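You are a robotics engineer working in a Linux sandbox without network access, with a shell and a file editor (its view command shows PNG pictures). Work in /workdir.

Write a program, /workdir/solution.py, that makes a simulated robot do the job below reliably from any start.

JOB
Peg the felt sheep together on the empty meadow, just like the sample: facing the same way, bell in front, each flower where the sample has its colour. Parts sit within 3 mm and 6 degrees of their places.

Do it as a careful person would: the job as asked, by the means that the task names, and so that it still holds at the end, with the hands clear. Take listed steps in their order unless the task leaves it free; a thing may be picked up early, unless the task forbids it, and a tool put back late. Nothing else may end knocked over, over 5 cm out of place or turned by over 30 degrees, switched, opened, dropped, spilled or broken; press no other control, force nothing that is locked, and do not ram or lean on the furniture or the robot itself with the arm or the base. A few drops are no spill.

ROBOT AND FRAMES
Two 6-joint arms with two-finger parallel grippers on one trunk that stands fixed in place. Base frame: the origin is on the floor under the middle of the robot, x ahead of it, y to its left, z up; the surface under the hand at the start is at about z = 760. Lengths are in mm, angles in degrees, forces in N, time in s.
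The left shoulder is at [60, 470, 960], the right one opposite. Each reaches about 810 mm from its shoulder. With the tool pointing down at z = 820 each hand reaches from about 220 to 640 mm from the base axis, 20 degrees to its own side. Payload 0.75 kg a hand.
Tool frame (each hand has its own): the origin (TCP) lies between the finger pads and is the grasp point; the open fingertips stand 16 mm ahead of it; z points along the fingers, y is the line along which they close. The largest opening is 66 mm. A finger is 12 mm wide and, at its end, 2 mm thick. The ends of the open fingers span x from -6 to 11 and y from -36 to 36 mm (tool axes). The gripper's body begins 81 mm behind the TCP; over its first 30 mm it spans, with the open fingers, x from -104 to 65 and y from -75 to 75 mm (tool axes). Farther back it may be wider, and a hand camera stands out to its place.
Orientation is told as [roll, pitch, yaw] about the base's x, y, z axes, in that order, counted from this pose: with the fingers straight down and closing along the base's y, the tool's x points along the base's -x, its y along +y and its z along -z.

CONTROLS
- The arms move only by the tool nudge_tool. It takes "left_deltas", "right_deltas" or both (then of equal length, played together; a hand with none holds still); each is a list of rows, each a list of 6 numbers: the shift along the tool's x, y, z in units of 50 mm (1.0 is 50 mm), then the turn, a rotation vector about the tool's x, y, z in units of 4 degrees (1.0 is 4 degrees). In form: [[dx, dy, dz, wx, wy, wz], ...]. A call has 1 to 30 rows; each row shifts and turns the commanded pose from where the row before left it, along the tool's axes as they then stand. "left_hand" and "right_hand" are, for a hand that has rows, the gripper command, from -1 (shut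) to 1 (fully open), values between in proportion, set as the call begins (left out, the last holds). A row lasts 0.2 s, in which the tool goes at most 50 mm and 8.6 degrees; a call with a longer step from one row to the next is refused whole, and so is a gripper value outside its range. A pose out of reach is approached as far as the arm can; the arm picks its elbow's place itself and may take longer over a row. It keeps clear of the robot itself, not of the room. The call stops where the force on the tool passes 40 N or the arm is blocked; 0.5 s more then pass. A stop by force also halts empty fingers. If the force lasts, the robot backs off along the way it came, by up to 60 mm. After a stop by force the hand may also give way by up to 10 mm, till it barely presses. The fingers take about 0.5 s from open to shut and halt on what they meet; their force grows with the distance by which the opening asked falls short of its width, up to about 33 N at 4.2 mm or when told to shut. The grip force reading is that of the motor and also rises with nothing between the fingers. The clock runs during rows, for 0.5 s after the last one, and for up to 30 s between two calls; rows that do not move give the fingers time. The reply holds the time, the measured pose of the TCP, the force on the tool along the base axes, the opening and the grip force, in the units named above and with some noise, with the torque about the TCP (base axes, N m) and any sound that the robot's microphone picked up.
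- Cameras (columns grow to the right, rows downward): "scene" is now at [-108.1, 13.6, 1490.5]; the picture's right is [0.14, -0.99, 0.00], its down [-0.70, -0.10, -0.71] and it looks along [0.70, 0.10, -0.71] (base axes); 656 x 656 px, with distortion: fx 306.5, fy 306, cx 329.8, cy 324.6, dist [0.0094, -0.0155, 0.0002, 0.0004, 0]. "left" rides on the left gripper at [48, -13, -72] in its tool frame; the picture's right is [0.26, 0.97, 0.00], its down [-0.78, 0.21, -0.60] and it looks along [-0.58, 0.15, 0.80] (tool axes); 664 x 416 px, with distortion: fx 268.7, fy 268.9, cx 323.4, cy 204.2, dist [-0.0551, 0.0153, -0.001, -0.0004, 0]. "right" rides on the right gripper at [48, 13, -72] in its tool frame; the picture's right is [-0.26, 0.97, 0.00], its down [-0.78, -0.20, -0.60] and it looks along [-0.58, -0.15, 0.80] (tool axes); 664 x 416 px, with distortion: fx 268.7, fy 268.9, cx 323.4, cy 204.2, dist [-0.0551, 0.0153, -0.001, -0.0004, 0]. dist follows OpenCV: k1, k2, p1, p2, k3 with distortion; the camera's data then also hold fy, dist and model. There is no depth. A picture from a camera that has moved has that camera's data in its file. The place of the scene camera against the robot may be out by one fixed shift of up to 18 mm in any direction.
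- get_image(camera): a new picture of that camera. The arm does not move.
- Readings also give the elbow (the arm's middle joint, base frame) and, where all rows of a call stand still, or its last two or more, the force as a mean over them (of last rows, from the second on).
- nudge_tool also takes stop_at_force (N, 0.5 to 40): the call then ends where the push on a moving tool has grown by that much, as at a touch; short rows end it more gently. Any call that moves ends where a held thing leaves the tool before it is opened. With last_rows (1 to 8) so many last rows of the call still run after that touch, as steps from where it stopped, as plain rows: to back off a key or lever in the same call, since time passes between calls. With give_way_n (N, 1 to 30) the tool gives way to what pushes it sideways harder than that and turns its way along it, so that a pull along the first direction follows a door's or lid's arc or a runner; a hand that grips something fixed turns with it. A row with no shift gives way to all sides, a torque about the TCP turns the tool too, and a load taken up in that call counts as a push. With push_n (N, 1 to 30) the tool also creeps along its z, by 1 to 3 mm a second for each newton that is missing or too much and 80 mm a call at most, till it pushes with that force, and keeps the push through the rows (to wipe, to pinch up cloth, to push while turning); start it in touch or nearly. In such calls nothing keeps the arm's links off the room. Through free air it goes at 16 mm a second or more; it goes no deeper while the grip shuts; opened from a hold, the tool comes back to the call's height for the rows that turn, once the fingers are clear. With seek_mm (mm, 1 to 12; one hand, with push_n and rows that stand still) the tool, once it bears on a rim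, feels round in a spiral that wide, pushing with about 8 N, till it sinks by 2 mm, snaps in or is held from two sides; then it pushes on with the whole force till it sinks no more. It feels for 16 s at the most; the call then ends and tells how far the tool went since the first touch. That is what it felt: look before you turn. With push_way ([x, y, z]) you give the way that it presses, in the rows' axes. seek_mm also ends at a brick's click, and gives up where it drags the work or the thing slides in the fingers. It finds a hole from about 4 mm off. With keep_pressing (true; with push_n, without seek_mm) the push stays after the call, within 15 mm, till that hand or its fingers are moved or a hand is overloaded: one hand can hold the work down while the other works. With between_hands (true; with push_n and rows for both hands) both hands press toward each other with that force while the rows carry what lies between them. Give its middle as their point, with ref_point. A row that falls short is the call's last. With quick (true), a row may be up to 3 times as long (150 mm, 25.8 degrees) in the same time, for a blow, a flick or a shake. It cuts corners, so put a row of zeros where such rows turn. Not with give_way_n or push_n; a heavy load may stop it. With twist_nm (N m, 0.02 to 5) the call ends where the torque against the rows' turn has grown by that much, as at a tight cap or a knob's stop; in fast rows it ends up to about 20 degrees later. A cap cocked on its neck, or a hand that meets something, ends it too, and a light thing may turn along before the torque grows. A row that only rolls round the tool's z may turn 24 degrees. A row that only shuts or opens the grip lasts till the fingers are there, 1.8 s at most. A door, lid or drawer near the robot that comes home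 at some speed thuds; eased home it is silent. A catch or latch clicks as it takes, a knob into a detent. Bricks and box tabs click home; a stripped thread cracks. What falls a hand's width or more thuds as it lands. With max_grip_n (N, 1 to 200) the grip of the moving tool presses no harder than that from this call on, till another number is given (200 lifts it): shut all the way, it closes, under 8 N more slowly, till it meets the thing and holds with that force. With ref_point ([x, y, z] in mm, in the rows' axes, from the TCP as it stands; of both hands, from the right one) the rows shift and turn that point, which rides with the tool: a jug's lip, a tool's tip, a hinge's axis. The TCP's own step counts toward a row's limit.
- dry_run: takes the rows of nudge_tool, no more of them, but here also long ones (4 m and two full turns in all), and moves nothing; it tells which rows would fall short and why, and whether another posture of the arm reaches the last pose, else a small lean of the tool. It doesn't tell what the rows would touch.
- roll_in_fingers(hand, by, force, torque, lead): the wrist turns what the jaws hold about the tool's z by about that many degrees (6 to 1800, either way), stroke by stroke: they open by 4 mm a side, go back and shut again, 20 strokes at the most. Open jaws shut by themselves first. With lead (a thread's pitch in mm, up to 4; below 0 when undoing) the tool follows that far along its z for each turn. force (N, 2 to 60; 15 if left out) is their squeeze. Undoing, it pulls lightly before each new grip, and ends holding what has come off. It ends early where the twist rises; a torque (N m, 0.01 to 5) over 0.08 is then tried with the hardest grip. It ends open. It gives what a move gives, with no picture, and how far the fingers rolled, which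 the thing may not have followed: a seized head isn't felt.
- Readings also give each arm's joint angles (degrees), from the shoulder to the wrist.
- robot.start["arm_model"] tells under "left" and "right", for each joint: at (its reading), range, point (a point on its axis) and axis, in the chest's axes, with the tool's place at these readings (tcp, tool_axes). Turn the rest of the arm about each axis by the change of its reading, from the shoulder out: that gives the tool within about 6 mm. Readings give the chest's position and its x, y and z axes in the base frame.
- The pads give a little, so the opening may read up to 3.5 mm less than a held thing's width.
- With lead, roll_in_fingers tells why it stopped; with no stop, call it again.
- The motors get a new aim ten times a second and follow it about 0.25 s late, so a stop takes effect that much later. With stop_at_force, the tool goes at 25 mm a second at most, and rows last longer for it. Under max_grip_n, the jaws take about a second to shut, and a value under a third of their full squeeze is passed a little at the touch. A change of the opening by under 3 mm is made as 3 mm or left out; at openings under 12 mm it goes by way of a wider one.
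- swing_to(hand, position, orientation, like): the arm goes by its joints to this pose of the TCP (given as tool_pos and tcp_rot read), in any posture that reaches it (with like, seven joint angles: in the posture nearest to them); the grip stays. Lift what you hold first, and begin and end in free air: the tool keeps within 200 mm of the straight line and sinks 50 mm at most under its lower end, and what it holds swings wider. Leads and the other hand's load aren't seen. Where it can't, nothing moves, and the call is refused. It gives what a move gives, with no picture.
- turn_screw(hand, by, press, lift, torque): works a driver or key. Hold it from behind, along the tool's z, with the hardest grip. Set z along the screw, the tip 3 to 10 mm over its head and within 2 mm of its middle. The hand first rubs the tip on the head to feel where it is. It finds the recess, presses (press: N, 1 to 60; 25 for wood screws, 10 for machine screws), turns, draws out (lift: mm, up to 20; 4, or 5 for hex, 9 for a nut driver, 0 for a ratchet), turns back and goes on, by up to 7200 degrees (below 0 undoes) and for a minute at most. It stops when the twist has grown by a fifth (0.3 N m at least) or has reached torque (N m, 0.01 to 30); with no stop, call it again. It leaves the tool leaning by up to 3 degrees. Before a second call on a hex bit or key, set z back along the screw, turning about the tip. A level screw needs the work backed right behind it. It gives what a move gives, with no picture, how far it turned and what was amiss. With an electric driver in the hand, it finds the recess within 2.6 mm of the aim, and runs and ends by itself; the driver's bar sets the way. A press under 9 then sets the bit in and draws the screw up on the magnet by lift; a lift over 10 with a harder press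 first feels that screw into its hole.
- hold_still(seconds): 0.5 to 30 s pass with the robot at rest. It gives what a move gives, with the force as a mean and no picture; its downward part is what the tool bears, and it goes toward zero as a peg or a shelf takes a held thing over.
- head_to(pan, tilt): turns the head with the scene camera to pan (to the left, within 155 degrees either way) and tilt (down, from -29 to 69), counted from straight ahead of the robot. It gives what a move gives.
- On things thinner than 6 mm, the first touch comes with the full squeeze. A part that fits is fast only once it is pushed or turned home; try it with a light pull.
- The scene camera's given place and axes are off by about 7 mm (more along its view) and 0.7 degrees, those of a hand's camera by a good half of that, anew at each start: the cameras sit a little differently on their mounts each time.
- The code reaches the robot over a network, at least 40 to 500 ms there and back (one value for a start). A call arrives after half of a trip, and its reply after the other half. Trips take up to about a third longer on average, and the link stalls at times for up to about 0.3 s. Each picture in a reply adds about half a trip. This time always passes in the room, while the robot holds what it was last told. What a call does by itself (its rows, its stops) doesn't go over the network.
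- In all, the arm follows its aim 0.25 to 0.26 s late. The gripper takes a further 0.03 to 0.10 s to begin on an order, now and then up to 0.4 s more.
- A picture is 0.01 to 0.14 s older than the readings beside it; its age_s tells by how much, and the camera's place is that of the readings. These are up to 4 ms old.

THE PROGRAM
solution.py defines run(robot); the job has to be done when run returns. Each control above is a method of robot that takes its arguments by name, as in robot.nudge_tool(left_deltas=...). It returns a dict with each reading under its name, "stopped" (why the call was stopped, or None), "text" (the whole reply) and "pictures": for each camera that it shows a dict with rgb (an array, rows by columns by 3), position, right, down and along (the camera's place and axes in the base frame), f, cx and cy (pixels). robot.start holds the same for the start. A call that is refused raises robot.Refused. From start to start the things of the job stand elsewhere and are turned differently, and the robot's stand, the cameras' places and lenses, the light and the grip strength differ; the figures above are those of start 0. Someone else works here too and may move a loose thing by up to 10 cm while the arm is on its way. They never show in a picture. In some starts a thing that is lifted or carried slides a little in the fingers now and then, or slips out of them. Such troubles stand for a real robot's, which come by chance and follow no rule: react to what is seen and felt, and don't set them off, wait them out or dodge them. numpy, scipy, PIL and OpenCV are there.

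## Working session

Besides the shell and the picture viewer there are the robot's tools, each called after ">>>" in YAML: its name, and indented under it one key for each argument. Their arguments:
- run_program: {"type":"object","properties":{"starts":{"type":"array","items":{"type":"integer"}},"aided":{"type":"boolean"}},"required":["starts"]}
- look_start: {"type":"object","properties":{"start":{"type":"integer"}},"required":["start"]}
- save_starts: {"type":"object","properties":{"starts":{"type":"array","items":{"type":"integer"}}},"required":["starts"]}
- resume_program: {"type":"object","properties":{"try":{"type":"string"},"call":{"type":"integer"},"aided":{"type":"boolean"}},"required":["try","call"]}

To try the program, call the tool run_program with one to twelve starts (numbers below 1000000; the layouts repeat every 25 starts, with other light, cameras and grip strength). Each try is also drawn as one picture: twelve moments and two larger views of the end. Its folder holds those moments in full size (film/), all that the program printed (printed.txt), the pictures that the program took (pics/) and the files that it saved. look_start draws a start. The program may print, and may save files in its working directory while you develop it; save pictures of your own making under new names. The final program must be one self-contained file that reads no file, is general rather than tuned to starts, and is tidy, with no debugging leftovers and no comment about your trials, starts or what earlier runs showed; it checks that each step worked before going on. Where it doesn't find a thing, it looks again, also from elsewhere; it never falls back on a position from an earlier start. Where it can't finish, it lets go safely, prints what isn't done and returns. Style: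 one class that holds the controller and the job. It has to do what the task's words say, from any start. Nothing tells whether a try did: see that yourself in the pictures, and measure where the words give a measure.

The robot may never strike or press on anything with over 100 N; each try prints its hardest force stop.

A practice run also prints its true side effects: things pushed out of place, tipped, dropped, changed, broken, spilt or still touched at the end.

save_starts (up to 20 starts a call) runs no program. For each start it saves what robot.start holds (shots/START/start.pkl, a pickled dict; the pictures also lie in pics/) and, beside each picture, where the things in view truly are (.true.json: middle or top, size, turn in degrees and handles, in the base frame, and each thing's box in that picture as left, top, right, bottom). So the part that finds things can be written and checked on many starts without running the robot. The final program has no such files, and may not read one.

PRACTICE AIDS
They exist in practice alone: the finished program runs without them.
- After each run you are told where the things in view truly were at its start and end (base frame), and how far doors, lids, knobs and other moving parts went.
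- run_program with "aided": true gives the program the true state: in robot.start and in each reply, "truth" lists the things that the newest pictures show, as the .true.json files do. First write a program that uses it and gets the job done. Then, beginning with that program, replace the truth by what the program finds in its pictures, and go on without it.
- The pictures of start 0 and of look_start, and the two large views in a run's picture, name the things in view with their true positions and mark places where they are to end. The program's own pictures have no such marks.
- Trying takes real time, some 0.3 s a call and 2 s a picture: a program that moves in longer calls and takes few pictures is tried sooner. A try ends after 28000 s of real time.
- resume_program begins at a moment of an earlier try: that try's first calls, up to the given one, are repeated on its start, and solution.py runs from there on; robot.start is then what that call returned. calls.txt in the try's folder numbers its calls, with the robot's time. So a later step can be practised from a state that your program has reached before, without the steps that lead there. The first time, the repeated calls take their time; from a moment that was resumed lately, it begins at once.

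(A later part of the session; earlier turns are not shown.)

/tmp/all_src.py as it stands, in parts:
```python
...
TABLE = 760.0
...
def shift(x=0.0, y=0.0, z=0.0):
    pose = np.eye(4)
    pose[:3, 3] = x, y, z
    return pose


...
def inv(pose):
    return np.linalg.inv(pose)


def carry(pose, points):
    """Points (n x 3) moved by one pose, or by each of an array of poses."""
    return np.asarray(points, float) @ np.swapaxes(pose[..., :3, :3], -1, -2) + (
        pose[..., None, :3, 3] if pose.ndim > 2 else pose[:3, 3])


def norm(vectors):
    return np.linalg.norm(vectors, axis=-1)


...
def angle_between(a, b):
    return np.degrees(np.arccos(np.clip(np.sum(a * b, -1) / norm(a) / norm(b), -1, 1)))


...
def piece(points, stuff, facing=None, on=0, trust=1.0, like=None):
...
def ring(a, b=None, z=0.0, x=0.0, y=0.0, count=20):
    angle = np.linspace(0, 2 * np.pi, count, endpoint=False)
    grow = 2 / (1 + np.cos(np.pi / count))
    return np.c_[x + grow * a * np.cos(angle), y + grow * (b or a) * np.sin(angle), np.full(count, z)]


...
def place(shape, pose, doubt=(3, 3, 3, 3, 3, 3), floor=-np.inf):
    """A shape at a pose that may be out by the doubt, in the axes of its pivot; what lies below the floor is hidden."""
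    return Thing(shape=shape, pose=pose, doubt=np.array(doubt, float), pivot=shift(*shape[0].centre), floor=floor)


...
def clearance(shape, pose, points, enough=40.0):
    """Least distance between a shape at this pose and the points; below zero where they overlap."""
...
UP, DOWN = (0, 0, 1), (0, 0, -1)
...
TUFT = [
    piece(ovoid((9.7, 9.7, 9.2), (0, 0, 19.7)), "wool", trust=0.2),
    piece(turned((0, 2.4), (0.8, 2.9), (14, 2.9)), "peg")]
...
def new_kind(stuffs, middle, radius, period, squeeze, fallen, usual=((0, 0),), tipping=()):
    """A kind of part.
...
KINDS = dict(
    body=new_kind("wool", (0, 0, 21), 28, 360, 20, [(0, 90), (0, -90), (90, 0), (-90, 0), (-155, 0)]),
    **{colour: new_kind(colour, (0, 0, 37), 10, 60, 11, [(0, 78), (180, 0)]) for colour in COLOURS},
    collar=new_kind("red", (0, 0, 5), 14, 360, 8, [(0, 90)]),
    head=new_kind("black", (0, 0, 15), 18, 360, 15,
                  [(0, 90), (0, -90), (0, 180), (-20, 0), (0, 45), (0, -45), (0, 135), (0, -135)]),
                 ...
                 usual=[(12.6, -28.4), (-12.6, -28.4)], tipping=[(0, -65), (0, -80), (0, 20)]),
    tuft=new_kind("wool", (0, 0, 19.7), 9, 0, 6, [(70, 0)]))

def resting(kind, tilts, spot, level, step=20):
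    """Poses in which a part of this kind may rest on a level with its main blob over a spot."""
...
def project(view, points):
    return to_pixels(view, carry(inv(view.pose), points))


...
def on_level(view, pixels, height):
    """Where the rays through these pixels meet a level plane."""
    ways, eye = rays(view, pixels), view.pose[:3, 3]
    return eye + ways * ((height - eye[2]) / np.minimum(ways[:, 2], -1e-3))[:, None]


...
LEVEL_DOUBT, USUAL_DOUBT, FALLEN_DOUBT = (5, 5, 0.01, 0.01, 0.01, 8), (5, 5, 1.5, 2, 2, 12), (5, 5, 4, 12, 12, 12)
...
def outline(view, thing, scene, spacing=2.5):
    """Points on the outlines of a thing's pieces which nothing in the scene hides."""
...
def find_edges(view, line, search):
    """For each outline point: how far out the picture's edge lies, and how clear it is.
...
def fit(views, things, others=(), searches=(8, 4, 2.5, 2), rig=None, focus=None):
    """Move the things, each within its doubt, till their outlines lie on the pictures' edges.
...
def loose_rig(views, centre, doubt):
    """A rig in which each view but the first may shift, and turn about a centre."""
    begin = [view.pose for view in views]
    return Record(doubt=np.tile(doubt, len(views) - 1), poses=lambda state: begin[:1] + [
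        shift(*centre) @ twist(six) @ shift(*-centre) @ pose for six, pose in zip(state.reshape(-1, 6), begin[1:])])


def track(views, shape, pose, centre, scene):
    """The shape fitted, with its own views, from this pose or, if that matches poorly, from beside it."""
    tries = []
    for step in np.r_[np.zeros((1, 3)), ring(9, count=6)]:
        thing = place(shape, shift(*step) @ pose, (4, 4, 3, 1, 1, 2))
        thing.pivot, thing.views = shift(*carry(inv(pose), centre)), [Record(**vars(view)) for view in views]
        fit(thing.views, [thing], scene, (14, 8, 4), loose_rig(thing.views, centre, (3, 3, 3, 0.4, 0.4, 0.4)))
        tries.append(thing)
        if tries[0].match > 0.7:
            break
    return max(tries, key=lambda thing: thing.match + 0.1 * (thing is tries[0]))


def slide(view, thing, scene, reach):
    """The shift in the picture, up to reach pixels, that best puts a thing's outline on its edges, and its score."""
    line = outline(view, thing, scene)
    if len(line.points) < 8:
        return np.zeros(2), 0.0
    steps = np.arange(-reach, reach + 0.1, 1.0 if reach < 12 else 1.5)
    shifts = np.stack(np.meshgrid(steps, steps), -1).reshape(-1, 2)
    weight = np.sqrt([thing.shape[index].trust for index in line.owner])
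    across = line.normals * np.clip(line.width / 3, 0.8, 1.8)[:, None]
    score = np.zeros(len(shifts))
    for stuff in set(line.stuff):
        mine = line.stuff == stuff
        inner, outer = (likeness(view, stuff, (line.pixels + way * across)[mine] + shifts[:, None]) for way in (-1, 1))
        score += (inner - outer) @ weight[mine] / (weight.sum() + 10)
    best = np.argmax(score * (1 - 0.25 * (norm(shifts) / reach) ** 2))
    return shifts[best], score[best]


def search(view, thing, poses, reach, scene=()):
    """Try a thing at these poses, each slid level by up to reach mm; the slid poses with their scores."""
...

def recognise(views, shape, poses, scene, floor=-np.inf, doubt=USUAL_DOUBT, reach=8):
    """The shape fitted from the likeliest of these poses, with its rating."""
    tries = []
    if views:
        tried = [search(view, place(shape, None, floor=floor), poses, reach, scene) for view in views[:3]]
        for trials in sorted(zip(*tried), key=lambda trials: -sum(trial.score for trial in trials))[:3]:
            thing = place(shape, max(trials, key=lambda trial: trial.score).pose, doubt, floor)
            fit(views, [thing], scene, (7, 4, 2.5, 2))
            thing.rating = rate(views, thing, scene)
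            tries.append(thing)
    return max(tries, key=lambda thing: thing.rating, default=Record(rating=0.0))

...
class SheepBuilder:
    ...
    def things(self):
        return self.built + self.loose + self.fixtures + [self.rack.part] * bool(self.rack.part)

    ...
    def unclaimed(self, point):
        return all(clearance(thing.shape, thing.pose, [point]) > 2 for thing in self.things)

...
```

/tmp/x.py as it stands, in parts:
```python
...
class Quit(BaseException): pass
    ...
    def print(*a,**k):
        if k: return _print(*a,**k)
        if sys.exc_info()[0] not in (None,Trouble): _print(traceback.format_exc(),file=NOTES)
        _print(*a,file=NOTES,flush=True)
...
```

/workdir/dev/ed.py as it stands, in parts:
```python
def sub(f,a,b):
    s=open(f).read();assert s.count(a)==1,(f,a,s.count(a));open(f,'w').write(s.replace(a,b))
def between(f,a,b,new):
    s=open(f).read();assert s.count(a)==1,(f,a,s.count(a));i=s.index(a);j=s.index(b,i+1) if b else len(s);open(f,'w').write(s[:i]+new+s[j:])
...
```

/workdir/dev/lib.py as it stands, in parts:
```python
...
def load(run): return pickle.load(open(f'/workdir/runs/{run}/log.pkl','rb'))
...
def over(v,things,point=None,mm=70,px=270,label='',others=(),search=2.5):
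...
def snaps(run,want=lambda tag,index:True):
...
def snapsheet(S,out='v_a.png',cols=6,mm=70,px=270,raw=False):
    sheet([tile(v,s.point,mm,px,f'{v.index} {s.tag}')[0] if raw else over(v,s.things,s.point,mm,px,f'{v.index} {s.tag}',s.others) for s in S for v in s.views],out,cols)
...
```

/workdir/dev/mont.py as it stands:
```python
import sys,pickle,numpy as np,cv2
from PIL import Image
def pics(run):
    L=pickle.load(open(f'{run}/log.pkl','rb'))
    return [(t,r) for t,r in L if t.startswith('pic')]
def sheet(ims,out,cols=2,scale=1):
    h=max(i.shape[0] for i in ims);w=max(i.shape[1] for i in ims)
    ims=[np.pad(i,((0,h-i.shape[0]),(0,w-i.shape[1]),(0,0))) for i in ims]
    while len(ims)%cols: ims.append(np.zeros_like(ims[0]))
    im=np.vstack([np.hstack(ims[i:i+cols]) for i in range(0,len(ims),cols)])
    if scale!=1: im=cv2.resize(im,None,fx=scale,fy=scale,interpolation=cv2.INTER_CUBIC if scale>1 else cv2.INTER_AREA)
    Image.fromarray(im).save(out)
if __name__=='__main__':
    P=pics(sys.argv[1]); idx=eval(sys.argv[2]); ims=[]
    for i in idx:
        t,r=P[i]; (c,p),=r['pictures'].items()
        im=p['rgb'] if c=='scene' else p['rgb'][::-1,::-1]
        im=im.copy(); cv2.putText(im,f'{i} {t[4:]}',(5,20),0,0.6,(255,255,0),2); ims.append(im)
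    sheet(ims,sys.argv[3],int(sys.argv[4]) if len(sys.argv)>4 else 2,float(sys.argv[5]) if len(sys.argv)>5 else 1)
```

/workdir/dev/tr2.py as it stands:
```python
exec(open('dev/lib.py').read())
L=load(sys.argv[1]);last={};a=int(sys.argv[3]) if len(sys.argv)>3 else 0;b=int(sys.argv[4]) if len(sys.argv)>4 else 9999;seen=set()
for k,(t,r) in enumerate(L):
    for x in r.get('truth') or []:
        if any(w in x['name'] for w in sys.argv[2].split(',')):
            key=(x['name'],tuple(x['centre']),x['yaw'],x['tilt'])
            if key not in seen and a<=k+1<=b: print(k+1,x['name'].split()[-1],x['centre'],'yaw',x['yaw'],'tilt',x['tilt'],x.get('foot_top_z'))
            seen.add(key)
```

```bash
cd /workdir && cat dev/ip.py dev/ep.py; python3 dev/ip.py ear 031; python3 dev/ip.py ear 027 | tail -40
```

```text
import re,glob,sys
kind=sys.argv[1]
sq=lambda s:re.sub(r'\s+',' ',s).replace('[ ','[')
for f in sorted(sum((glob.glob(f'/workdir/runs/{p}*/notes.txt') for p in sys.argv[2:]),[])):
    T=open(f).read()
    for m in re.finditer(r'c(\d+)\] SEAT '+kind+r' (\d+)(.*?)(?=\[t\d+ c\d+\] (?:SEAT|LETGO)|\Z)',T,re.S):
        if 'PRESS' not in m[3] or 'onward' in m[3] and re.search(r'onward .*True\)',m[3]): continue
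        out='';pressed=False
        for l in m[3].split('\n'):
            if 'pick' in l: out+=l.split('pick')[1].split('w ')[0].replace(kind,'').replace('lean ','')
            if 'PRESS' in l: a=re.findall(r'\[.*?\]',l);out+=f' P{a[0].split()[-1][:-1]}>{a[1].split()[-1][:-1]}';pressed=True
            elif 'meas' in l and pressed:
                r=re.search(r'rel \[(.*?)\]',l)[1].split();h=re.search(r'hand \[(.*?)\]',l);out+=f'({r[0]} {r[1]} {r[2]} h{float(h[1].split()[4]):.0f})';pressed=False
            elif 'SINK' in l: out+=' T' if 'True' in l else ' F |'
            elif 'TROUBLE' in l: out+=' !'+l[12:40]
        print(f.split('start')[1].split('/')[0],'c'+m[1],'s'+m[2],sq(out))
import re,glob,sys
for f in sorted(sum((glob.glob(f'/workdir/runs/{p}*/notes.txt') for p in sys.argv[1:]),[])):
    T=open(f).read()
    for m in re.finditer(r'c(\d+)\]  pick ear (\w+) lean (\S+) w (\S+) cost (\S+) (rest)? ?(\[.*?\])\n(.*?)(?=\[t\d+ c\d+\] (?:SEAT|LETGO| pick)|\Z)',T,re.S):
        b=m[8];g=re.search(r'grip (\S+)',b);h=re.search(r'hold (\[.*?\])',b);e=re.findall(r'edge (\[.*?\])',b.split('grip')[0]);t=re.search(r'TROUBLE (.*?) @',b);a=re.search(r'onward.*again ear r (\S+) upset (\w+) tilt (\d+) (\[.*?\])',b,re.S)
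        sq=lambda s:re.sub(r'\s+',' ',s)
        print(f.split('/')[-2][:3],f.split('start')[1].split('/')[0],'c'+m[1],m[2][0],m[3],'w',m[4],'e',sq(e[-1]) if e else '','g',g and g[1],'h',h and sq(h[1]),('lay '+a[3]+sq(a[4])) if a else '', 'S%d'%b.count('SINK'),t[1][4:30] if t else '','MOVED'*('moved' in b))
50 c549 s12  right 15/46 P5.>(0.5 0. -4.4 h1) P>-8.2(1.1 1.2 -6.6 h1) P>-7.1(0.7 -0.6 -8. h-2) T
50 c619 s13  right 30/11 P5.>-6.6(-0.3 0.2 -7.1 h-0) T
51 c511 s12  left 55/27 P5.>-6.1(-0.1 -1.9 -5.6 h3) P>-8.9(-0.2 -0. -8. h5) T
51 c589 s13  left 45/47 P5.>(-0.4 -0.8 -4.1 h-3) P>-7.6(0.6 -2.8 -7.3 h-4) T
54 c549 s12  left 50/26 P5.>-3.5(0.9 -1.8 -2.6 h5) P>-8.1(0.5 -2.6 -8.1 h7) T
54 c626 s13  left 40/42 P5.>-7.6(-0.4 -0.2 -5.9 h-2) P>-7.3(0.4 -0.5 -7.8 h-4) T
57 c674 s12  right 35/13 P5.>-7.8(0.6 -0.4 -7.8 h-2) T
57 c735 s13  left 20/50 P5.>-7.4(-1. -0.4 -7.7 h-3) T
58 c686 s12  left 60/36 P5.>-8.7(0.9 0.1 -8. h0) T
58 c790 s13  left 50/53 P5.>-2.6(-0.3 -5.7 3.2 h-24) F | !ear part sits badly in the f
58 c903 s13  left 45/53 P5.>-4.3(-0.3 -0.7 -4.1 h-1) P>-7.3(-0.3 -1.5 -7.5 h-1) T
59 c551 s12  left 55/27 P5.>0.2(-1.2 -0.7 0.5 h3) F | P>-3.7(1.2 -1.5 -3.8 h3) P>-8.9(-0.1 -1.8 -8.5 h3) T
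59 c668 s13  left 45/47 P5.>-6.3(-0.4 -0.3 -6. h-2) P>-7.4(-0.5 -0.4 -6.9 h-2) T
61 c1014 s12  left 45/28 P5.>-3.5(1.3 0.4 -4.7 h4) T !ear part is not seen where i
61 c1103 s12  right 65/42 P5.>-3.6(2.3 1.4 -3.5 h1) P>-4.2(2.1 0.9 -2.8 h-4) P>-4.6(2.2 1.3 -3.4 h-11) F | !ear part sits badly in the f
62 c564 s12  right 13/24 P5.>-0.6(-1.4 1.6 -0.2 h1) F | P>-1.3(-1.6 1.1 0.5 h8) F | P>-7.9(0.1 0.6 -7.2 h2) T
62 c686 s13  right 25/26 P5.>-0.3(0.9 0.2 0.2 h-10) F | !ear part sits badly in the f
62 c778 s13  left 55/59 P5.>-7.2(0.2 -0.7 -6.8 h0) T
70 c611 s12  right 20/54 P5.>-1.6(0. 0.9 -1.5 h0) F | P>(0.7 0.9 -3. h-3) P>(-0.4 -1.8 -7.1 h-8) T
70 c811 s13  right 40/10 P5.>-4.5(0.5 0.9 -3.9 h1) P>-8.3(0.9 0.1 -8.2 h-0) T
71 c587 s12  right 30/30 P5.>0.4(-0.7 0.7 0.2 h1) F | P>-7.3(0. 0.7 -7.1 h-2) T
71 c692 s13  right 35/36 P5.>-5.9(0.3 -0.1 -6.7 h3) T
27 c551 s12  left 60/31 P5.>-8.8(-0.2 -2.6 -7. h7) T
27 c627 s13  left 50/53 P5.>-5.6(-0.2 -2.5 -3.6 h-8) P>-8.3(-0.1 -2.7 -7.6 h-13) T
30 c521 s12  left 20/49 P5.>-8.6(2.2 -4. -5.3 h-21) F | !ear part sits badly in the f
30 c588 s12  right 10/40 P5.>-7.7(-0. 1.4 -0.9 h29) F | !ear part sits badly in the f
30 c656 s12  right 15/47 P5.>-7.8(-0.5 -0. -7.2 h-2) T
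30 c689 s13  left 35/12 P5.>-6.7(0.6 3.2 -7.3 h3) T
31 c590 s12  left 60/32 P5.>-6.9(0.8 -1. -6.5 h0) P>-8.9(0.3 0.2 -8.4 h3) T
31 c697 s13  left 50/53 P5.>-2.5(-1.1 -1.8 -1.7 h-4) F | P>(-0.7 -1.8 -7.1 h-7) T
34 c558 s12  left 55/26 P5.>-3.3(1.2 2.2 -2.5 h6) P>-6.4(1.8 2.5 -3. h20) F | !left arm was stopped: out of
34 c641 s12  left 50/24 P5.>-3.8(1.2 0.3 -3.4 h4) P>-9.2(-0.7 0.3 -8.1 h7) T
36 c609 s12  right 60/36 P5.>-6.8(0.3 -1.3 -6. h4) P>-8.6(-0.3 -1.1 -8.3 h8) T
40 c569 s12  right 35/13 P5.>-8.2(0.8 -1.2 -3.1 h20) F | P>-8.8(0.4 0.7 -8.9 h-3) T
40 c618 s13  right 15/47 P5.>-6.9(0.3 -2.1 -2.5 h-18) F | P>-2.1(0.2 -0.6 0.6 h-10) F | P>(0.9 -0.7 -7.4 h-7) T
43 c650 s12  left 65/7 P5.>(-0.7 0.6 -7.6 h1) T
44 c596 s12  left 50/24 P5.>-3.5(1. -2.5 -2.7 h6) P>-9.9(-0.2 -0.1 -5.6 h21) F | !ear part sits badly in the f
44 c722 s12  left 50/18 P5.>(-0.6 -0.1 -3.6 h-3) P>-8.8(-0.2 0. -8.3 h-6) T
44 c822 s13  left 40/45 P5.>-6.1(0.1 -1.3 -5.5 h-3) P>-8.3(-0.3 -2.7 -7.5 h-8) T
45 c625 s12  right 14/40 P5.>-3.7(0.7 -0.8 -2.1 h-5) F | P>-5.9(2.5 -0.5 -2.2 h-11) F | P>-8.8(0.1 -1.5 -6.3 h-6) P>(0.8 -1.1 -7.2 h-12) T
46 c579 s12  right 30/28 P5.>-3.9(0.6 1. -3.5 h-0) P>-7.8(0.4 0.1 -7.5 h1) T
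48 c745 s12  left 50/23 P5.>-9.9(-0. -3.5 -7.9 h10) T
48 c953 s13  left 35/37 P5.>-5.2(-0.4 -1.4 -3.8 h-4) P>-7.9(-0.1 -0.6 -6.8 h-7) T
```

```bash
cd /workdir && python3 dev/tr2.py 031_start61 ear 1036 1060; python3 - <<'E'
exec(open('dev/lib.py').read())
S=snaps('031_start61',lambda t,i:'meas ear' in t)
print([(s.tag,[v.index for v in s.views]) for s in S])
snapsheet([S[3],S[4],S[8]],'v_a.png',cols=4,mm=80,px=380)
E
grep -h -A3 "PRESS ear" runs/02[5-9]*/notes.txt runs/03*/notes.txt | grep "SINK.*True" | sed 's/\[/ /g;s/\]/ /g' | awk '{print $4,$7}' | sort -n | tr '\n' ';'
```

```text
1037 ear [617.0, 65.0, 909.0] yaw -44.0 tilt 1 [898.0, 919.0]
1038 ear [617.0, 65.0, 908.0] yaw -44.0 tilt 1 [898.0, 918.0]
1040 ear [617.0, 65.0, 910.0] yaw -44.0 tilt 1 [900.0, 920.0]
1043 ear [618.0, 67.0, 905.0] yaw -44.0 tilt 1 [895.0, 915.0]
1044 ear [618.0, 66.0, 901.0] yaw -44.0 tilt 1 [891.0, 911.0]
1045 ear [619.0, 66.0, 901.0] yaw -44.0 tilt 1 [891.0, 911.0]
1047 ear [690.0, 78.0, 767.0] yaw -62.0 tilt 78 [756.0, 778.0]
1048 ear [691.0, 78.0, 766.0] yaw -36.0 tilt 72 [755.0, 777.0]
[('meas ear', [332, 333]), ('meas ear', [335, 336, 334]), ('meas ear', [357, 358]), ('meas ear', [360, 361, 359]), ('meas ear', [362, 363]), ('meas ear', [382, 383]), ('meas ear', [385, 386, 384]), ('meas ear', [387, 388]), ('meas ear', [389, 390]), ('meas ear', [391, 392])]
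4.9 -8.;5.7 -4.7;5.8 -6.7;6. -7.5;6.7 -6.8;7.2 -6.4;7.2 -8.9;7.7 -7.6;7.8 -7.1;8. -7.3;8.6 -6.9;8.7 -8.1;9. -6.8;9. -6.8;9. -6.9;9. -7.;9. -7.1;9. -7.1;9. -7.1;9. -7.2;9. -7.2;9. -7.2;9. -7.2;9. -7.2;9. -7.2;9. -7.5;9. -7.5;9. -7.5;9. -7.5;9. -7.7;9. -7.8;9. -7.8;9. -7.8;9. -8.;9. -8.;9. -8.;9. -8.;9. -8.1;9. -8.1;9. -8.2;9. -8.3;9. -8.3;9. -8.3;9. -8.3;9. -8.4;9. -8.5;10. -10.2;10. -7.5;10. -7.6;10. -8.3;10. -8.4;10. -8.6;10. -8.6;10. -8.7;10. -8.7;10. -9.;10. -9.1;10. -9.3;
```

View /workdir/v_a.png

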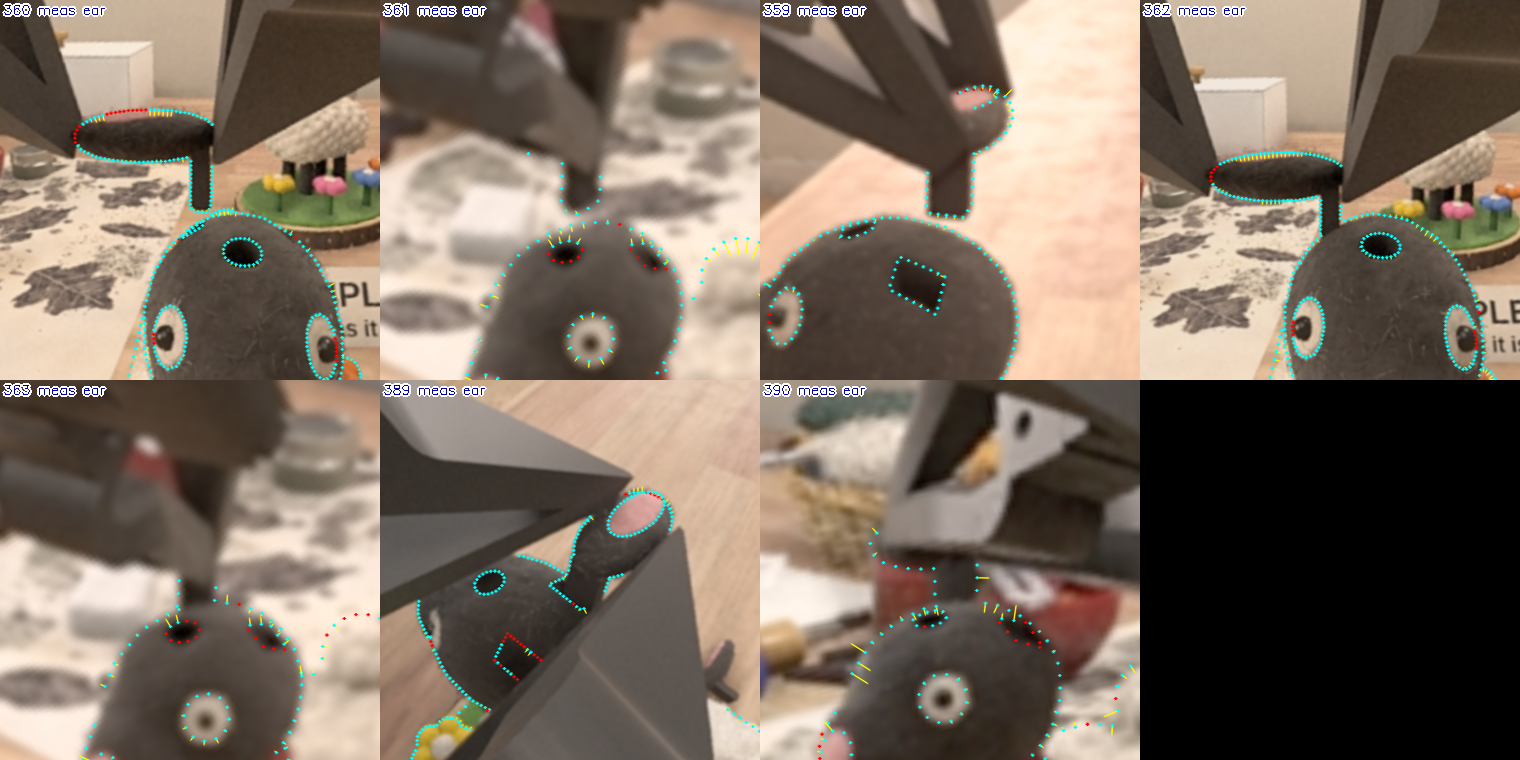

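```bash
cd /workdir && awk '/c1103\] SEAT/{f=1} /c1148/{f=0} f' runs/031_start61/notes.txt | grep "edge\|PRESS" | head -8; python3 - <<'E'
import re,glob,numpy as np,collections
C=collections.Counter()
for f in sorted(glob.glob('/workdir/runs/02[5-9]*/notes.txt')+glob.glob('/workdir/runs/03*/notes.txt')):
    seq=[];kind=None;p=False
    for l in open(f):
        if 'PRESS' in l: kind=l.split()[1];p=True
        elif 'meas' in l and p:
            r=np.array(re.search(r'rel \[(.*?)\]',l)[1].split(),float);seq.append(r[:3]);p=False
        elif 'SINK' in l:
            ok='True' in l
            for i,r in enumerate(seq):
                a=np.hypot(*r[:2]);s=-r[2]
                if s>=2.2 and a<=max(3.5,2+.3*s) and s<5:
                    new=a>0.5+0.6*s
                    C[kind if kind in('ear','tuft','leg','head','body','collar') else 'flower',new,ok]+=1
                    if new: print(f[14:26],kind,ok,np.round(seq,1).tolist())
                    break
            seq=[]
for k in sorted(C): print(k,C[k])
E
```

```text
   edge [ 0.1 -0.9  0.6] dz -5.0 F [-0.1, -1.8, 0.8]
   edge [ 1.3 -0.4  0.9] dz 0.0 F [0.3, 2.2, -0.4]
   PRESS ear [1. 5.] [ 1.2 -0.1 -3.6] F [0.7, -0.4, 0.2] sag [-0.3 -2.5  1.3  2.  -0.5 -2. ]
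   PRESS ear [1.2 9. ] [ 2.4  0.7 -4.2] F [2.1, 2.1, 0.1] sag [-0.3 -2.5  1.3  2.  -0.5 -2. ]
   PRESS ear [1.2 9. ] [ 2.7 -0.5 -4.6] F [-0.2, 0.7, 1.6] sag [-0.3 -2.5  1.3  2.  -0.5 -2. ]
   edge [ 1.  -0.3  4.7] dz -5.0 F [1.2, 0.2, 5.0]
   edge [ 1.4 -0.2  4.8] dz 0.0 F [-4.2, -2.9, 0.3]
   edge [2.1 0.2 4.5] dz 0.0 F [-3.7, -1.8, 4.0]Traceback (most recent call last):
  File "<stdin>", line 8, in <module>
TypeError: 'NoneType' object is not subscriptable
```

```bash
cd /workdir && python3 - <<'E'
import re,glob,numpy as np,collections
C=collections.Counter()
for f in sorted(glob.glob('/workdir/runs/02[5-9]*/notes.txt')+glob.glob('/workdir/runs/03*/notes.txt')):
    seq=[];kind=None;p=False
    for l in open(f):
        if 'PRESS' in l: kind=l.split()[1];p=True
        elif ' meas w' in l and p:
            r=np.array(re.search(r'rel \[(.*?)\]',l)[1].split(),float);seq.append(r[:3]);p=False
        elif 'SINK' in l:
            ok='True' in l
            for i,r in enumerate(seq):
                a=np.hypot(*r[:2]);s=-r[2]
                if s>=2.2 and a<=max(3.5,2+.3*s) and s<5:
                    new=a>0.5+0.6*s
                    C[kind if kind in('ear','tuft','leg','head','body','collar') else 'flower',new,ok]+=1
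                    if new: print(f[14:26],kind,ok,np.round(seq,1).tolist())
                    break
            seq=[]
for k in sorted(C): print(k,C[k])
E
```

```text
026_start6/n orange True [[3.2, 1.1, -3.3], [1.9, 0.7, -6.7], [2.0, 0.7, -13.5]]
027_start27/ leg True [[-2.2, 2.6, -3.8], [-2.9, 2.3, -9.3], [-4.6, 3.2, -13.9]]
027_start34/ ear False [[1.2, 2.2, -2.5], [1.8, 2.5, -3.0]]
027_start36/ ear True [[-0.3, -2.6, -2.8], [1.2, -0.5, -6.4]]
027_start40/ ear False [[0.3, -2.1, -2.5]]
027_start44/ ear False [[1.0, -2.5, -2.7], [-0.2, -0.1, -5.6]]
027_start45/ ear False [[2.5, -0.5, -2.2]]
031_start50/ yellow True [[-1.0, 2.8, -3.8], [-0.3, 2.9, -10.2], [-2.8, 1.3, -14.3]]
031_start61/ yellow False [[3.4, -0.8, -4.1]]
031_start61/ ear False [[2.3, 1.4, -3.5], [2.1, 0.9, -2.8], [2.2, 1.3, -3.4]]
031_start71/ leg True [[-2.6, 1.6, -3.7], [-2.8, 1.1, -9.4], [-2.0, 0.7, -13.8]]
('body', np.False_, True) 7
('collar', np.False_, True) 3
('ear', np.False_, False) 1
('ear', np.False_, True) 16
('ear', np.True_, False) 5
('ear', np.True_, True) 1
('flower', np.False_, False) 1
('flower', np.False_, True) 27
('flower', np.True_, False) 1
('flower', np.True_, True) 2
('head', np.False_, True) 1
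('leg', np.False_, False) 5
('leg', np.False_, True) 32
('leg', np.True_, True) 2
('tuft', np.False_, False) 2
('tuft', np.False_, True) 8
```

```bash
cd /workdir && cat dev/ed.py && cat > /tmp/e1.py <<'E'
exec(open('dev/ed.py').read())
# pegs claim nothing
sub(F,'''        return all(clearance(thing.shape, thing.pose, [point]) > 2 for thing in self.things)''',
'''        """Whether a point lies outside all known things; a peg may have a part round it."""
        return all(clearance([piece for piece in thing.shape if piece.stuff != "peg"], thing.pose, [point]) > 2
                   for thing in self.things)''')
# track
between(C,'def track(','def slide(','''def track(views, shape, pose, centre, scene):
    """The shape fitted, with its own views: closely and widely from this pose and, if that matches poorly, from beside it."""
    def attempt(step, searches):
        thing = place(shape, shift(*step) @ pose, (4, 4, 3, 1, 1, 2))
        thing.pivot, thing.views = shift(*carry(inv(pose), centre)), [Record(**vars(view)) for view in views]
        fit(thing.views, [thing], scene, searches, loose_rig(thing.views, centre, (3, 3, 3, 0.4, 0.4, 0.4)))
        return thing

    first = max((attempt(np.zeros(3), searches) for searches in ((14, 8, 4), (6, 4, 4))), key=lambda thing: thing.match)
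    others = [attempt(step, (14, 8, 4)) for step in ring(9, count=6) if first.match < 0.7]
    return max([first] + others, key=lambda thing: thing.match + 0.1 * (thing is first))


''')
sub(C,'''def recognise(views''','''def peg_shown(views, thing, scene):
    """How many more points on the outline of a thing's peg are found in the pictures than are missed."""
    total = 0.0
    for view in views:
        line = outline(view, thing, [thing, *scene, *view.fingers])
        if np.any(line.stuff == "peg"):
            offsets, clear = find_edges(view, line, 2.5)
            total += np.sum((np.minimum(2 * clear, 1) * (np.abs(offsets) < 1.5) - 0.4)[line.stuff == "peg"])
    return total


def aim_peg(view, ball, level, scene):
    """The pose of a tuft on a level, with its ball seen at this place, that shows most of its peg."""
    info, tries = KINDS["tuft"], []
    for tilt in info.usual + info.fallen + info.tipping:
        height = carry(resting("tuft", [tilt], ball, level)[0], info.middle)[2]
        spot = on_level(view, project(view, [ball]), height)[0]
        tries += [place(TUFT, pose, (2, 2, 1, 8, 8, 8) if tilt[0] else USUAL_DOUBT)
                  for pose in resting("tuft", [tilt], spot, level, 12)]
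    tries = tries[:1] + sorted(tries[1:], key=lambda thing: -peg_shown([view], thing, scene))[:4]
    for thing in tries:
        fit([view], [thing], scene, (4, 2.5, 2))
    return max(tries, key=lambda thing: peg_shown([view], thing, scene) + 4 * (thing is tries[0])).pose


def recognise(views''')
sub(B,'tuft=new_kind("wool", (0, 0, 19.7), 9, 0, 6, [(70, 0)]))','tuft=new_kind("wool", (0, 0, 19.7), 9, 0, 6, [(70, 0)], tipping=[(90, 0), (115, 0), (140, 0), (165, 0)]))')
E
python3 /tmp/e1.py; cat > dev/tp.py <<'E'
exec(open('dev/lib.py').read())
import re
tiles=[]
for run in sys.argv[1:]:
    L=load(run);idx=[k for k,(t,r) in enumerate(L) if t.startswith('pic')]
    seen=set()
    for s in snaps(run,lambda t,i:t in('again tuft','spot tuft')):
        v=s.views[0];t=s.things[0]
        if v.index in seen and s.tag=='spot tuft' or np.isfinite(t.floor): continue
        seen.add(v.index)
        ball=carry(t.pose,(0,0,19.7));tr=[x for x in L[idx[v.index]][1].get('truth') or [] if 'tuft' in x['name']]
        tr=min(tr,key=lambda x:norm(np.array(x['centre'])-ball),default={'tilt':-1})
        t0=time.time();p=aim_peg(v,ball,TABLE,s.others);n=place(TUFT,p)
        tilt=angle_between(p[:3,2],np.array(UP))
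        print(run,v.index,s.tag,'true',tr['tilt'],'old %.0f new %.0f'%(angle_between(t.pose[:3,2],np.array(UP)),tilt),'shown old %.1f new %.1f'%(peg_shown([v],t,s.others),peg_shown([v],n,s.others)),'%.1fs'%(time.time()-t0))
        if tilt>10 or tr['tilt']>10: tiles.append(over(v,[n],ball,70,250,f'{run[9:]} {v.index} t{tr["tilt"]} {tilt:.0f}',s.others))
sheet(tiles,'v_a.png',6)
E
python3 dev/tp.py 031_start70 031_start61 031_start57 027_start48 027_start37 031_start50 031_start51 031_start54 031_start58 031_start62 031_start71
```

```text
def sub(f,a,b):
    s=open(f).read();assert s.count(a)==1,(f,a,s.count(a));open(f,'w').write(s.replace(a,b))
def between(f,a,b,new):
    s=open(f).read();assert s.count(a)==1,(f,a,s.count(a));i=s.index(a);j=s.index(b,i+1) if b else len(s);open(f,'w').write(s[:i]+new+s[j:])
A,B,C,E,F,G,H=['/workdir/src/'+n+'.py' for n in 'a_geom b_shapes c_vision e_motion f_survey g_plan h_job'.split()]
031_start70 149 spot tuft true 0 old 1 new 1 shown old 3.1 new 3.5 0.2s
031_start70 150 spot tuft true 0 old 1 new 1 shown old 7.9 new 8.0 0.3s
031_start70 281 spot tuft true 77 old 1 new 71 shown old -2.0 new 10.5 0.2s
031_start70 281 again tuft true 77 old 70 new 70 shown old 0.0 new 10.9 0.2s
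031_start70 282 spot tuft true 77 old 70 new 69 shown old -6.0 new 8.5 0.2s
031_start70 283 spot tuft true 77 old 70 new 0 shown old -8.0 new 0.0 0.2s
031_start61 217 spot tuft true 147 old 3 new 70 shown old -8.8 new 0.0 0.3s
031_start61 232 again tuft true 142 old 65 new 143 shown old 4.5 new 9.8 0.3s
031_start61 233 spot tuft true 142 old 65 new 144 shown old -8.0 new 9.6 0.3s
031_start61 234 spot tuft true 142 old 65 new 145 shown old -10.8 new 9.5 0.3s
031_start61 242 again tuft true 141 old 2 new 143 shown old 0.0 new 10.2 0.3s
031_start61 251 spot tuft true 0 old 1 new 0 shown old 13.2 new 13.2 0.2s
031_start61 252 spot tuft true 0 old 1 new 1 shown old 16.8 new 17.4 0.2s
031_start57 161 again tuft true 0 old 1 new 1 shown old 2.9 new 3.6 0.2s
031_start57 162 again tuft true 90 old 84 new 112 shown old -2.0 new 13.2 0.3s
031_start57 182 spot tuft true 0 old 1 new 1 shown old 5.0 new 5.0 0.2s
031_start57 183 spot tuft true 0 old 1 new 1 shown old 5.1 new 5.6 0.2s
031_start57 208 again tuft true 90 old 84 new 89 shown old 14.8 new 13.3 0.3s
031_start57 269 spot tuft true 90 old 84 new 86 shown old 10.2 new 10.2 0.3s
031_start57 270 spot tuft true 90 old 84 new 141 shown old 9.0 new 13.2 0.3s
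027_start48 23 again tuft true 0 old 70 new 2 shown old -2.8 new 2.2 0.3s
027_start48 172 spot tuft true 0 old 3 new 1 shown old 6.6 new 6.7 0.2s
027_start48 173 spot tuft true 0 old 3 new 1 shown old 8.9 new 9.1 0.3s
027_start48 193 again tuft true 67 old 70 new 85 shown old 9.8 new 16.2 0.3s
027_start48 209 again tuft true 67 old 63 new 91 shown old 1.6 new 13.0 0.3s
027_start48 211 spot tuft true 67 old 63 new 67 shown old 11.4 new 12.0 0.3s
027_start48 212 spot tuft true 67 old 63 new 67 shown old 14.4 new 15.0 0.3s
027_start37 157 again tuft true 90 old 87 new 174 shown old 6.5 new 4.2 0.3s
027_start37 158 spot tuft true 90 old 87 new 88 shown old 12.6 new 12.6 0.3s
027_start37 159 spot tuft true 90 old 87 new 111 shown old 16.9 new 18.2 0.4s
031_start50 157 spot tuft true 0 old 1 new 0 shown old 2.8 new 3.9 0.4s
031_start50 158 spot tuft true 0 old 1 new 0 shown old 6.8 new 6.8 0.4s
031_start50 233 spot tuft true 0 old 1 new 1 shown old 11.8 new 11.2 0.3s
031_start50 234 spot tuft true 0 old 1 new 0 shown old 14.3 new 14.2 0.3s
031_start51 148 spot tuft true 0 old 1 new 1 shown old 5.0 new 5.0 0.3s
031_start51 149 spot tuft true 0 old 1 new 1 shown old 8.6 new 8.3 0.3s
031_start51 232 spot tuft true 0 old 1 new 0 shown old 8.4 new 7.7 0.3s
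031_start51 233 spot tuft true 0 old 1 new 1 shown old 13.9 new 12.4 0.3s
031_start54 163 spot tuft true 0 old 1 new 1 shown old 10.2 new 10.2 0.3s
031_start54 164 spot tuft true 0 old 1 new 1 shown old 14.4 new 14.4 0.3s
031_start54 251 spot tuft true 0 old 0 new 0 shown old -0.8 new -1.2 0.4s
031_start54 252 spot tuft true 0 old 0 new 0 shown old -1.2 new -1.2 0.4s
031_start58 165 spot tuft true 0 old 1 new 0 shown old 4.4 new 4.8 0.3s
031_start58 166 spot tuft true 0 old 1 new 0 shown old 6.0 new 6.9 0.4s
031_start58 324 spot tuft true 0 old 1 new 0 shown old 9.9 new 10.3 0.4s
031_start58 325 spot tuft true 0 old 1 new 0 shown old 13.1 new 12.5 0.4s
031_start62 152 spot tuft true 0 old 0 new 0 shown old 0.0 new 0.0 0.4s
031_start62 153 spot tuft true 0 old 0 new 1 shown old 0.5 new 0.1 0.4s
031_start62 291 spot tuft true 0 old 1 new 1 shown old 12.0 new 12.0 0.3s
031_start62 292 spot tuft true 0 old 1 new 1 shown old 13.6 new 13.7 0.4s
031_start71 142 spot tuft true 0 old 1 new 1 shown old -0.4 new -0.0 0.3s
031_start71 143 spot tuft true 0 old 1 new 0 shown old 3.7 new 4.0 0.3s
031_start71 259 spot tuft true 0 old 1 new 1 shown old 8.0 new 8.0 0.2s
031_start71 260 spot tuft true 0 old 1 new 1 shown old 10.7 new 10.6 0.2s
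```

View /workdir/v_a.png

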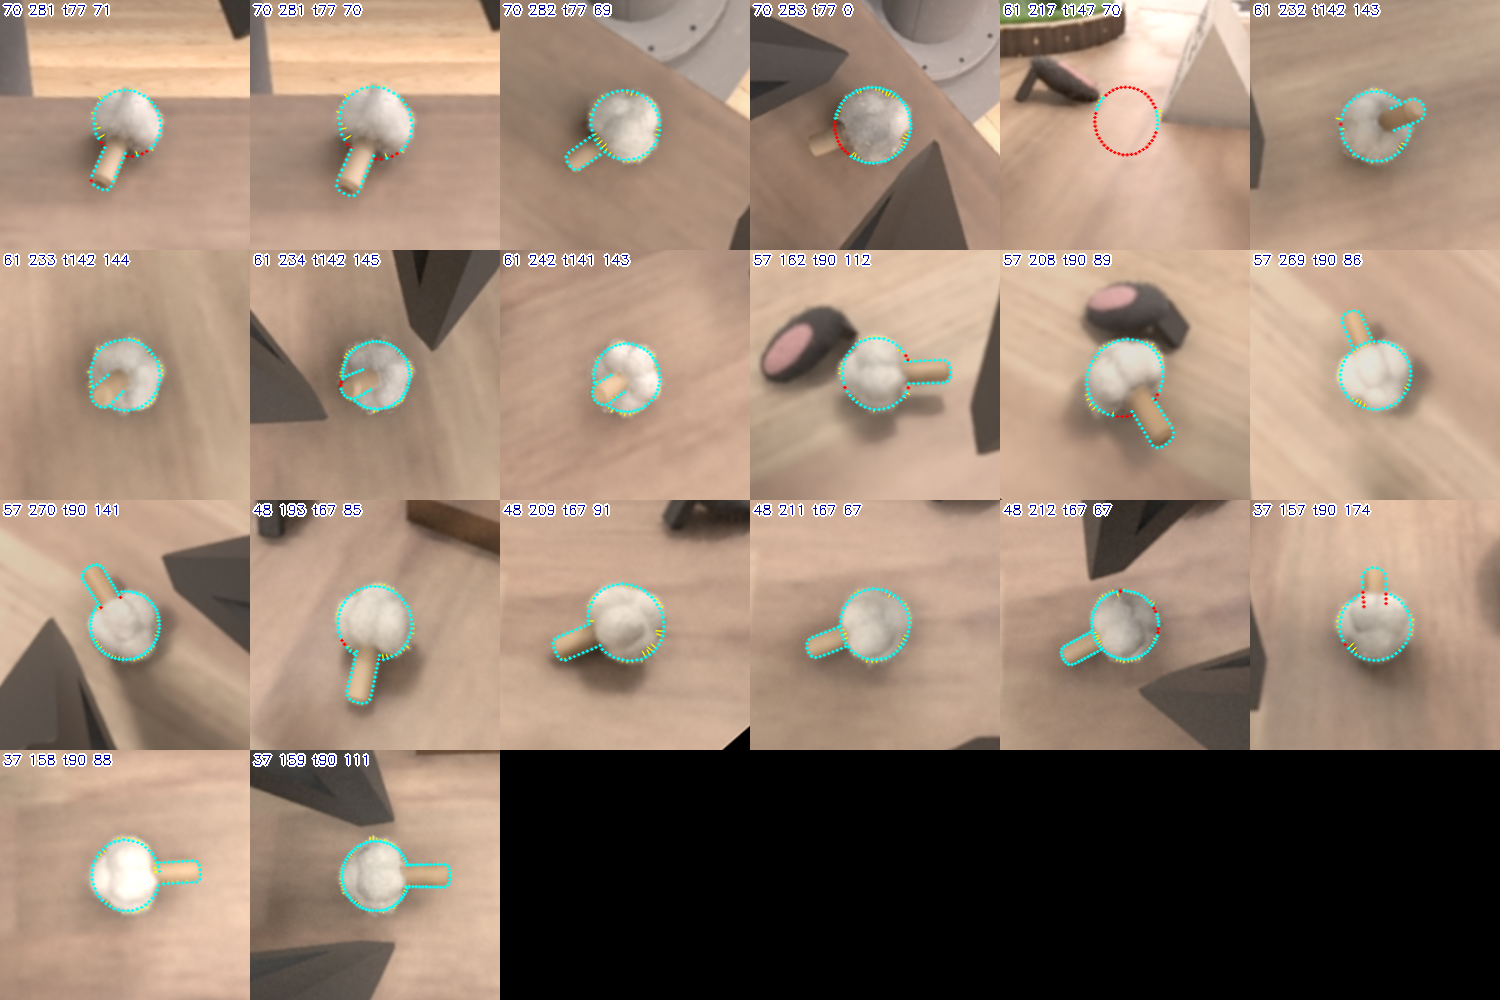

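```bash
cd /workdir && cat > /tmp/t2.py <<'E'
exec(open('dev/lib.py').read())
for run in sorted(glob.glob('runs/031_*')):
    run=run[5:];out=[]
    for s in snaps(run,lambda t,i:t in('meas tuft','hold tuft')):
        t=s.things[1] if s.tag[0]=='m' else s.things[0];o=[x for x in s.things if x is not t]
        n=sum(int(np.sum(outline(v,t,[t,*o,*v.fingers]).stuff=='peg')) for v in s.views)
        out.append(f"{s.tag[0]}{len(s.views)}:{peg_shown(s.views,t,o):.0f}/{n}")
    print(run,*out)
E
python3 /tmp/t2.py
```

```text
031_start50 h1:10/17 m2:20/34 m3:24/45 m2:0/2 h1:17/29 m2:19/45 m3:26/52 m2:3/8 m2:0/0
031_start51 h1:10/18 m2:21/35 m3:24/45 m2:-1/6 m2:-1/2 h1:17/28 m2:26/43 m3:29/51 m2:5/16 m2:0/0
031_start53 h1:11/19 m2:21/37 m3:27/45 m2:4/10 m2:0/0
031_start54 h1:16/26 m2:22/42 m3:26/58 m2:7/17 m2:-4/15 m2:-4/11 m2:-3/9 h1:14/27 m2:25/42 m3:22/46 m2:1/3 m2:0/0
031_start57 h1:12/21 m2:23/39 m3:33/57 m2:4/10 m2:0/0 h1:5/24 m2:25/43 m3:31/59 m2:1/2 m2:0/0
031_start58 h1:9/17 m2:18/32 m3:20/39 m2:7/22 m2:-1/4 m2:0/0 h1:16/26 m2:12/43 m3:10/53 m2:-1/10 m2:0/0
031_start59 h1:11/18 m2:22/36 m3:25/49 m2:1/12 m2:-1/2 h1:17/28 m2:19/47 m3:28/54 m2:13/30 m3:30/53 m2:3/11
031_start61 h1:-12/30 m2:-9/47 m3:-17/60 h1:-2/33 h1:11/29 m2:26/45 m3:22/57 m2:23/41 m3:29/57 m2:16/35 m2:13/27 m2:12/25 m2:8/19 m3:34/58 m2:14/40 m3:31/55 m2:22/44 m3:12/55 m2:0/0
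031_start62 h1:6/10 m2:11/22 m3:16/31 m2:11/22 m3:19/31 m2:10/20 m3:20/33 m2:0/0 h1:18/30 m2:18/46 m3:29/61 m2:-1/2 h1:11/19 m2:18/30 m3:21/39 m2:0/0 h1:10/17 m2:16/29 m3:21/38 m2:-0/1 m2:0/0 h1:11/20 m2:17/29 m3:20/37 m2:0/0 h1:10/17 m2:18/30 m3:22/38 m2:1/11 m2:0/0 h1:11/18 m2:18/31 m3:22/39 m2:0/8 m2:0/0 h1:10/17 m2:18/31 m3:18/43 m2:-1/4 m2:-1/2 h1:11/18 m2:15/30 m3:21/39 m2:-0/1 h1:10/17 m2:19/35 m3:23/49 m2:2/10 m2:0/0 h1:11/19 m2:16/31 m3:22/38 m2:-1/5 m2:0/0 h1:11/19 m2:17/36 m3:21/52 m2:-1/9 m2:0/0 h1:11/18 m2:17/29 m3:22/37 m2:0/0
031_start68
031_start70 h1:11/19 m2:18/31 m3:12/40 m2:-0/8 m2:0/0 h1:-8/21 m2:-13/34 m3:-13/43 m2:-2/4 m3:-14/34 m2:0/0
031_start71 h1:8/14 m2:14/26 m3:18/36 m2:-1/2 m2:0/0 h1:13/22 m2:18/35 m3:24/45 m2:-2/5 m2:0/0
```

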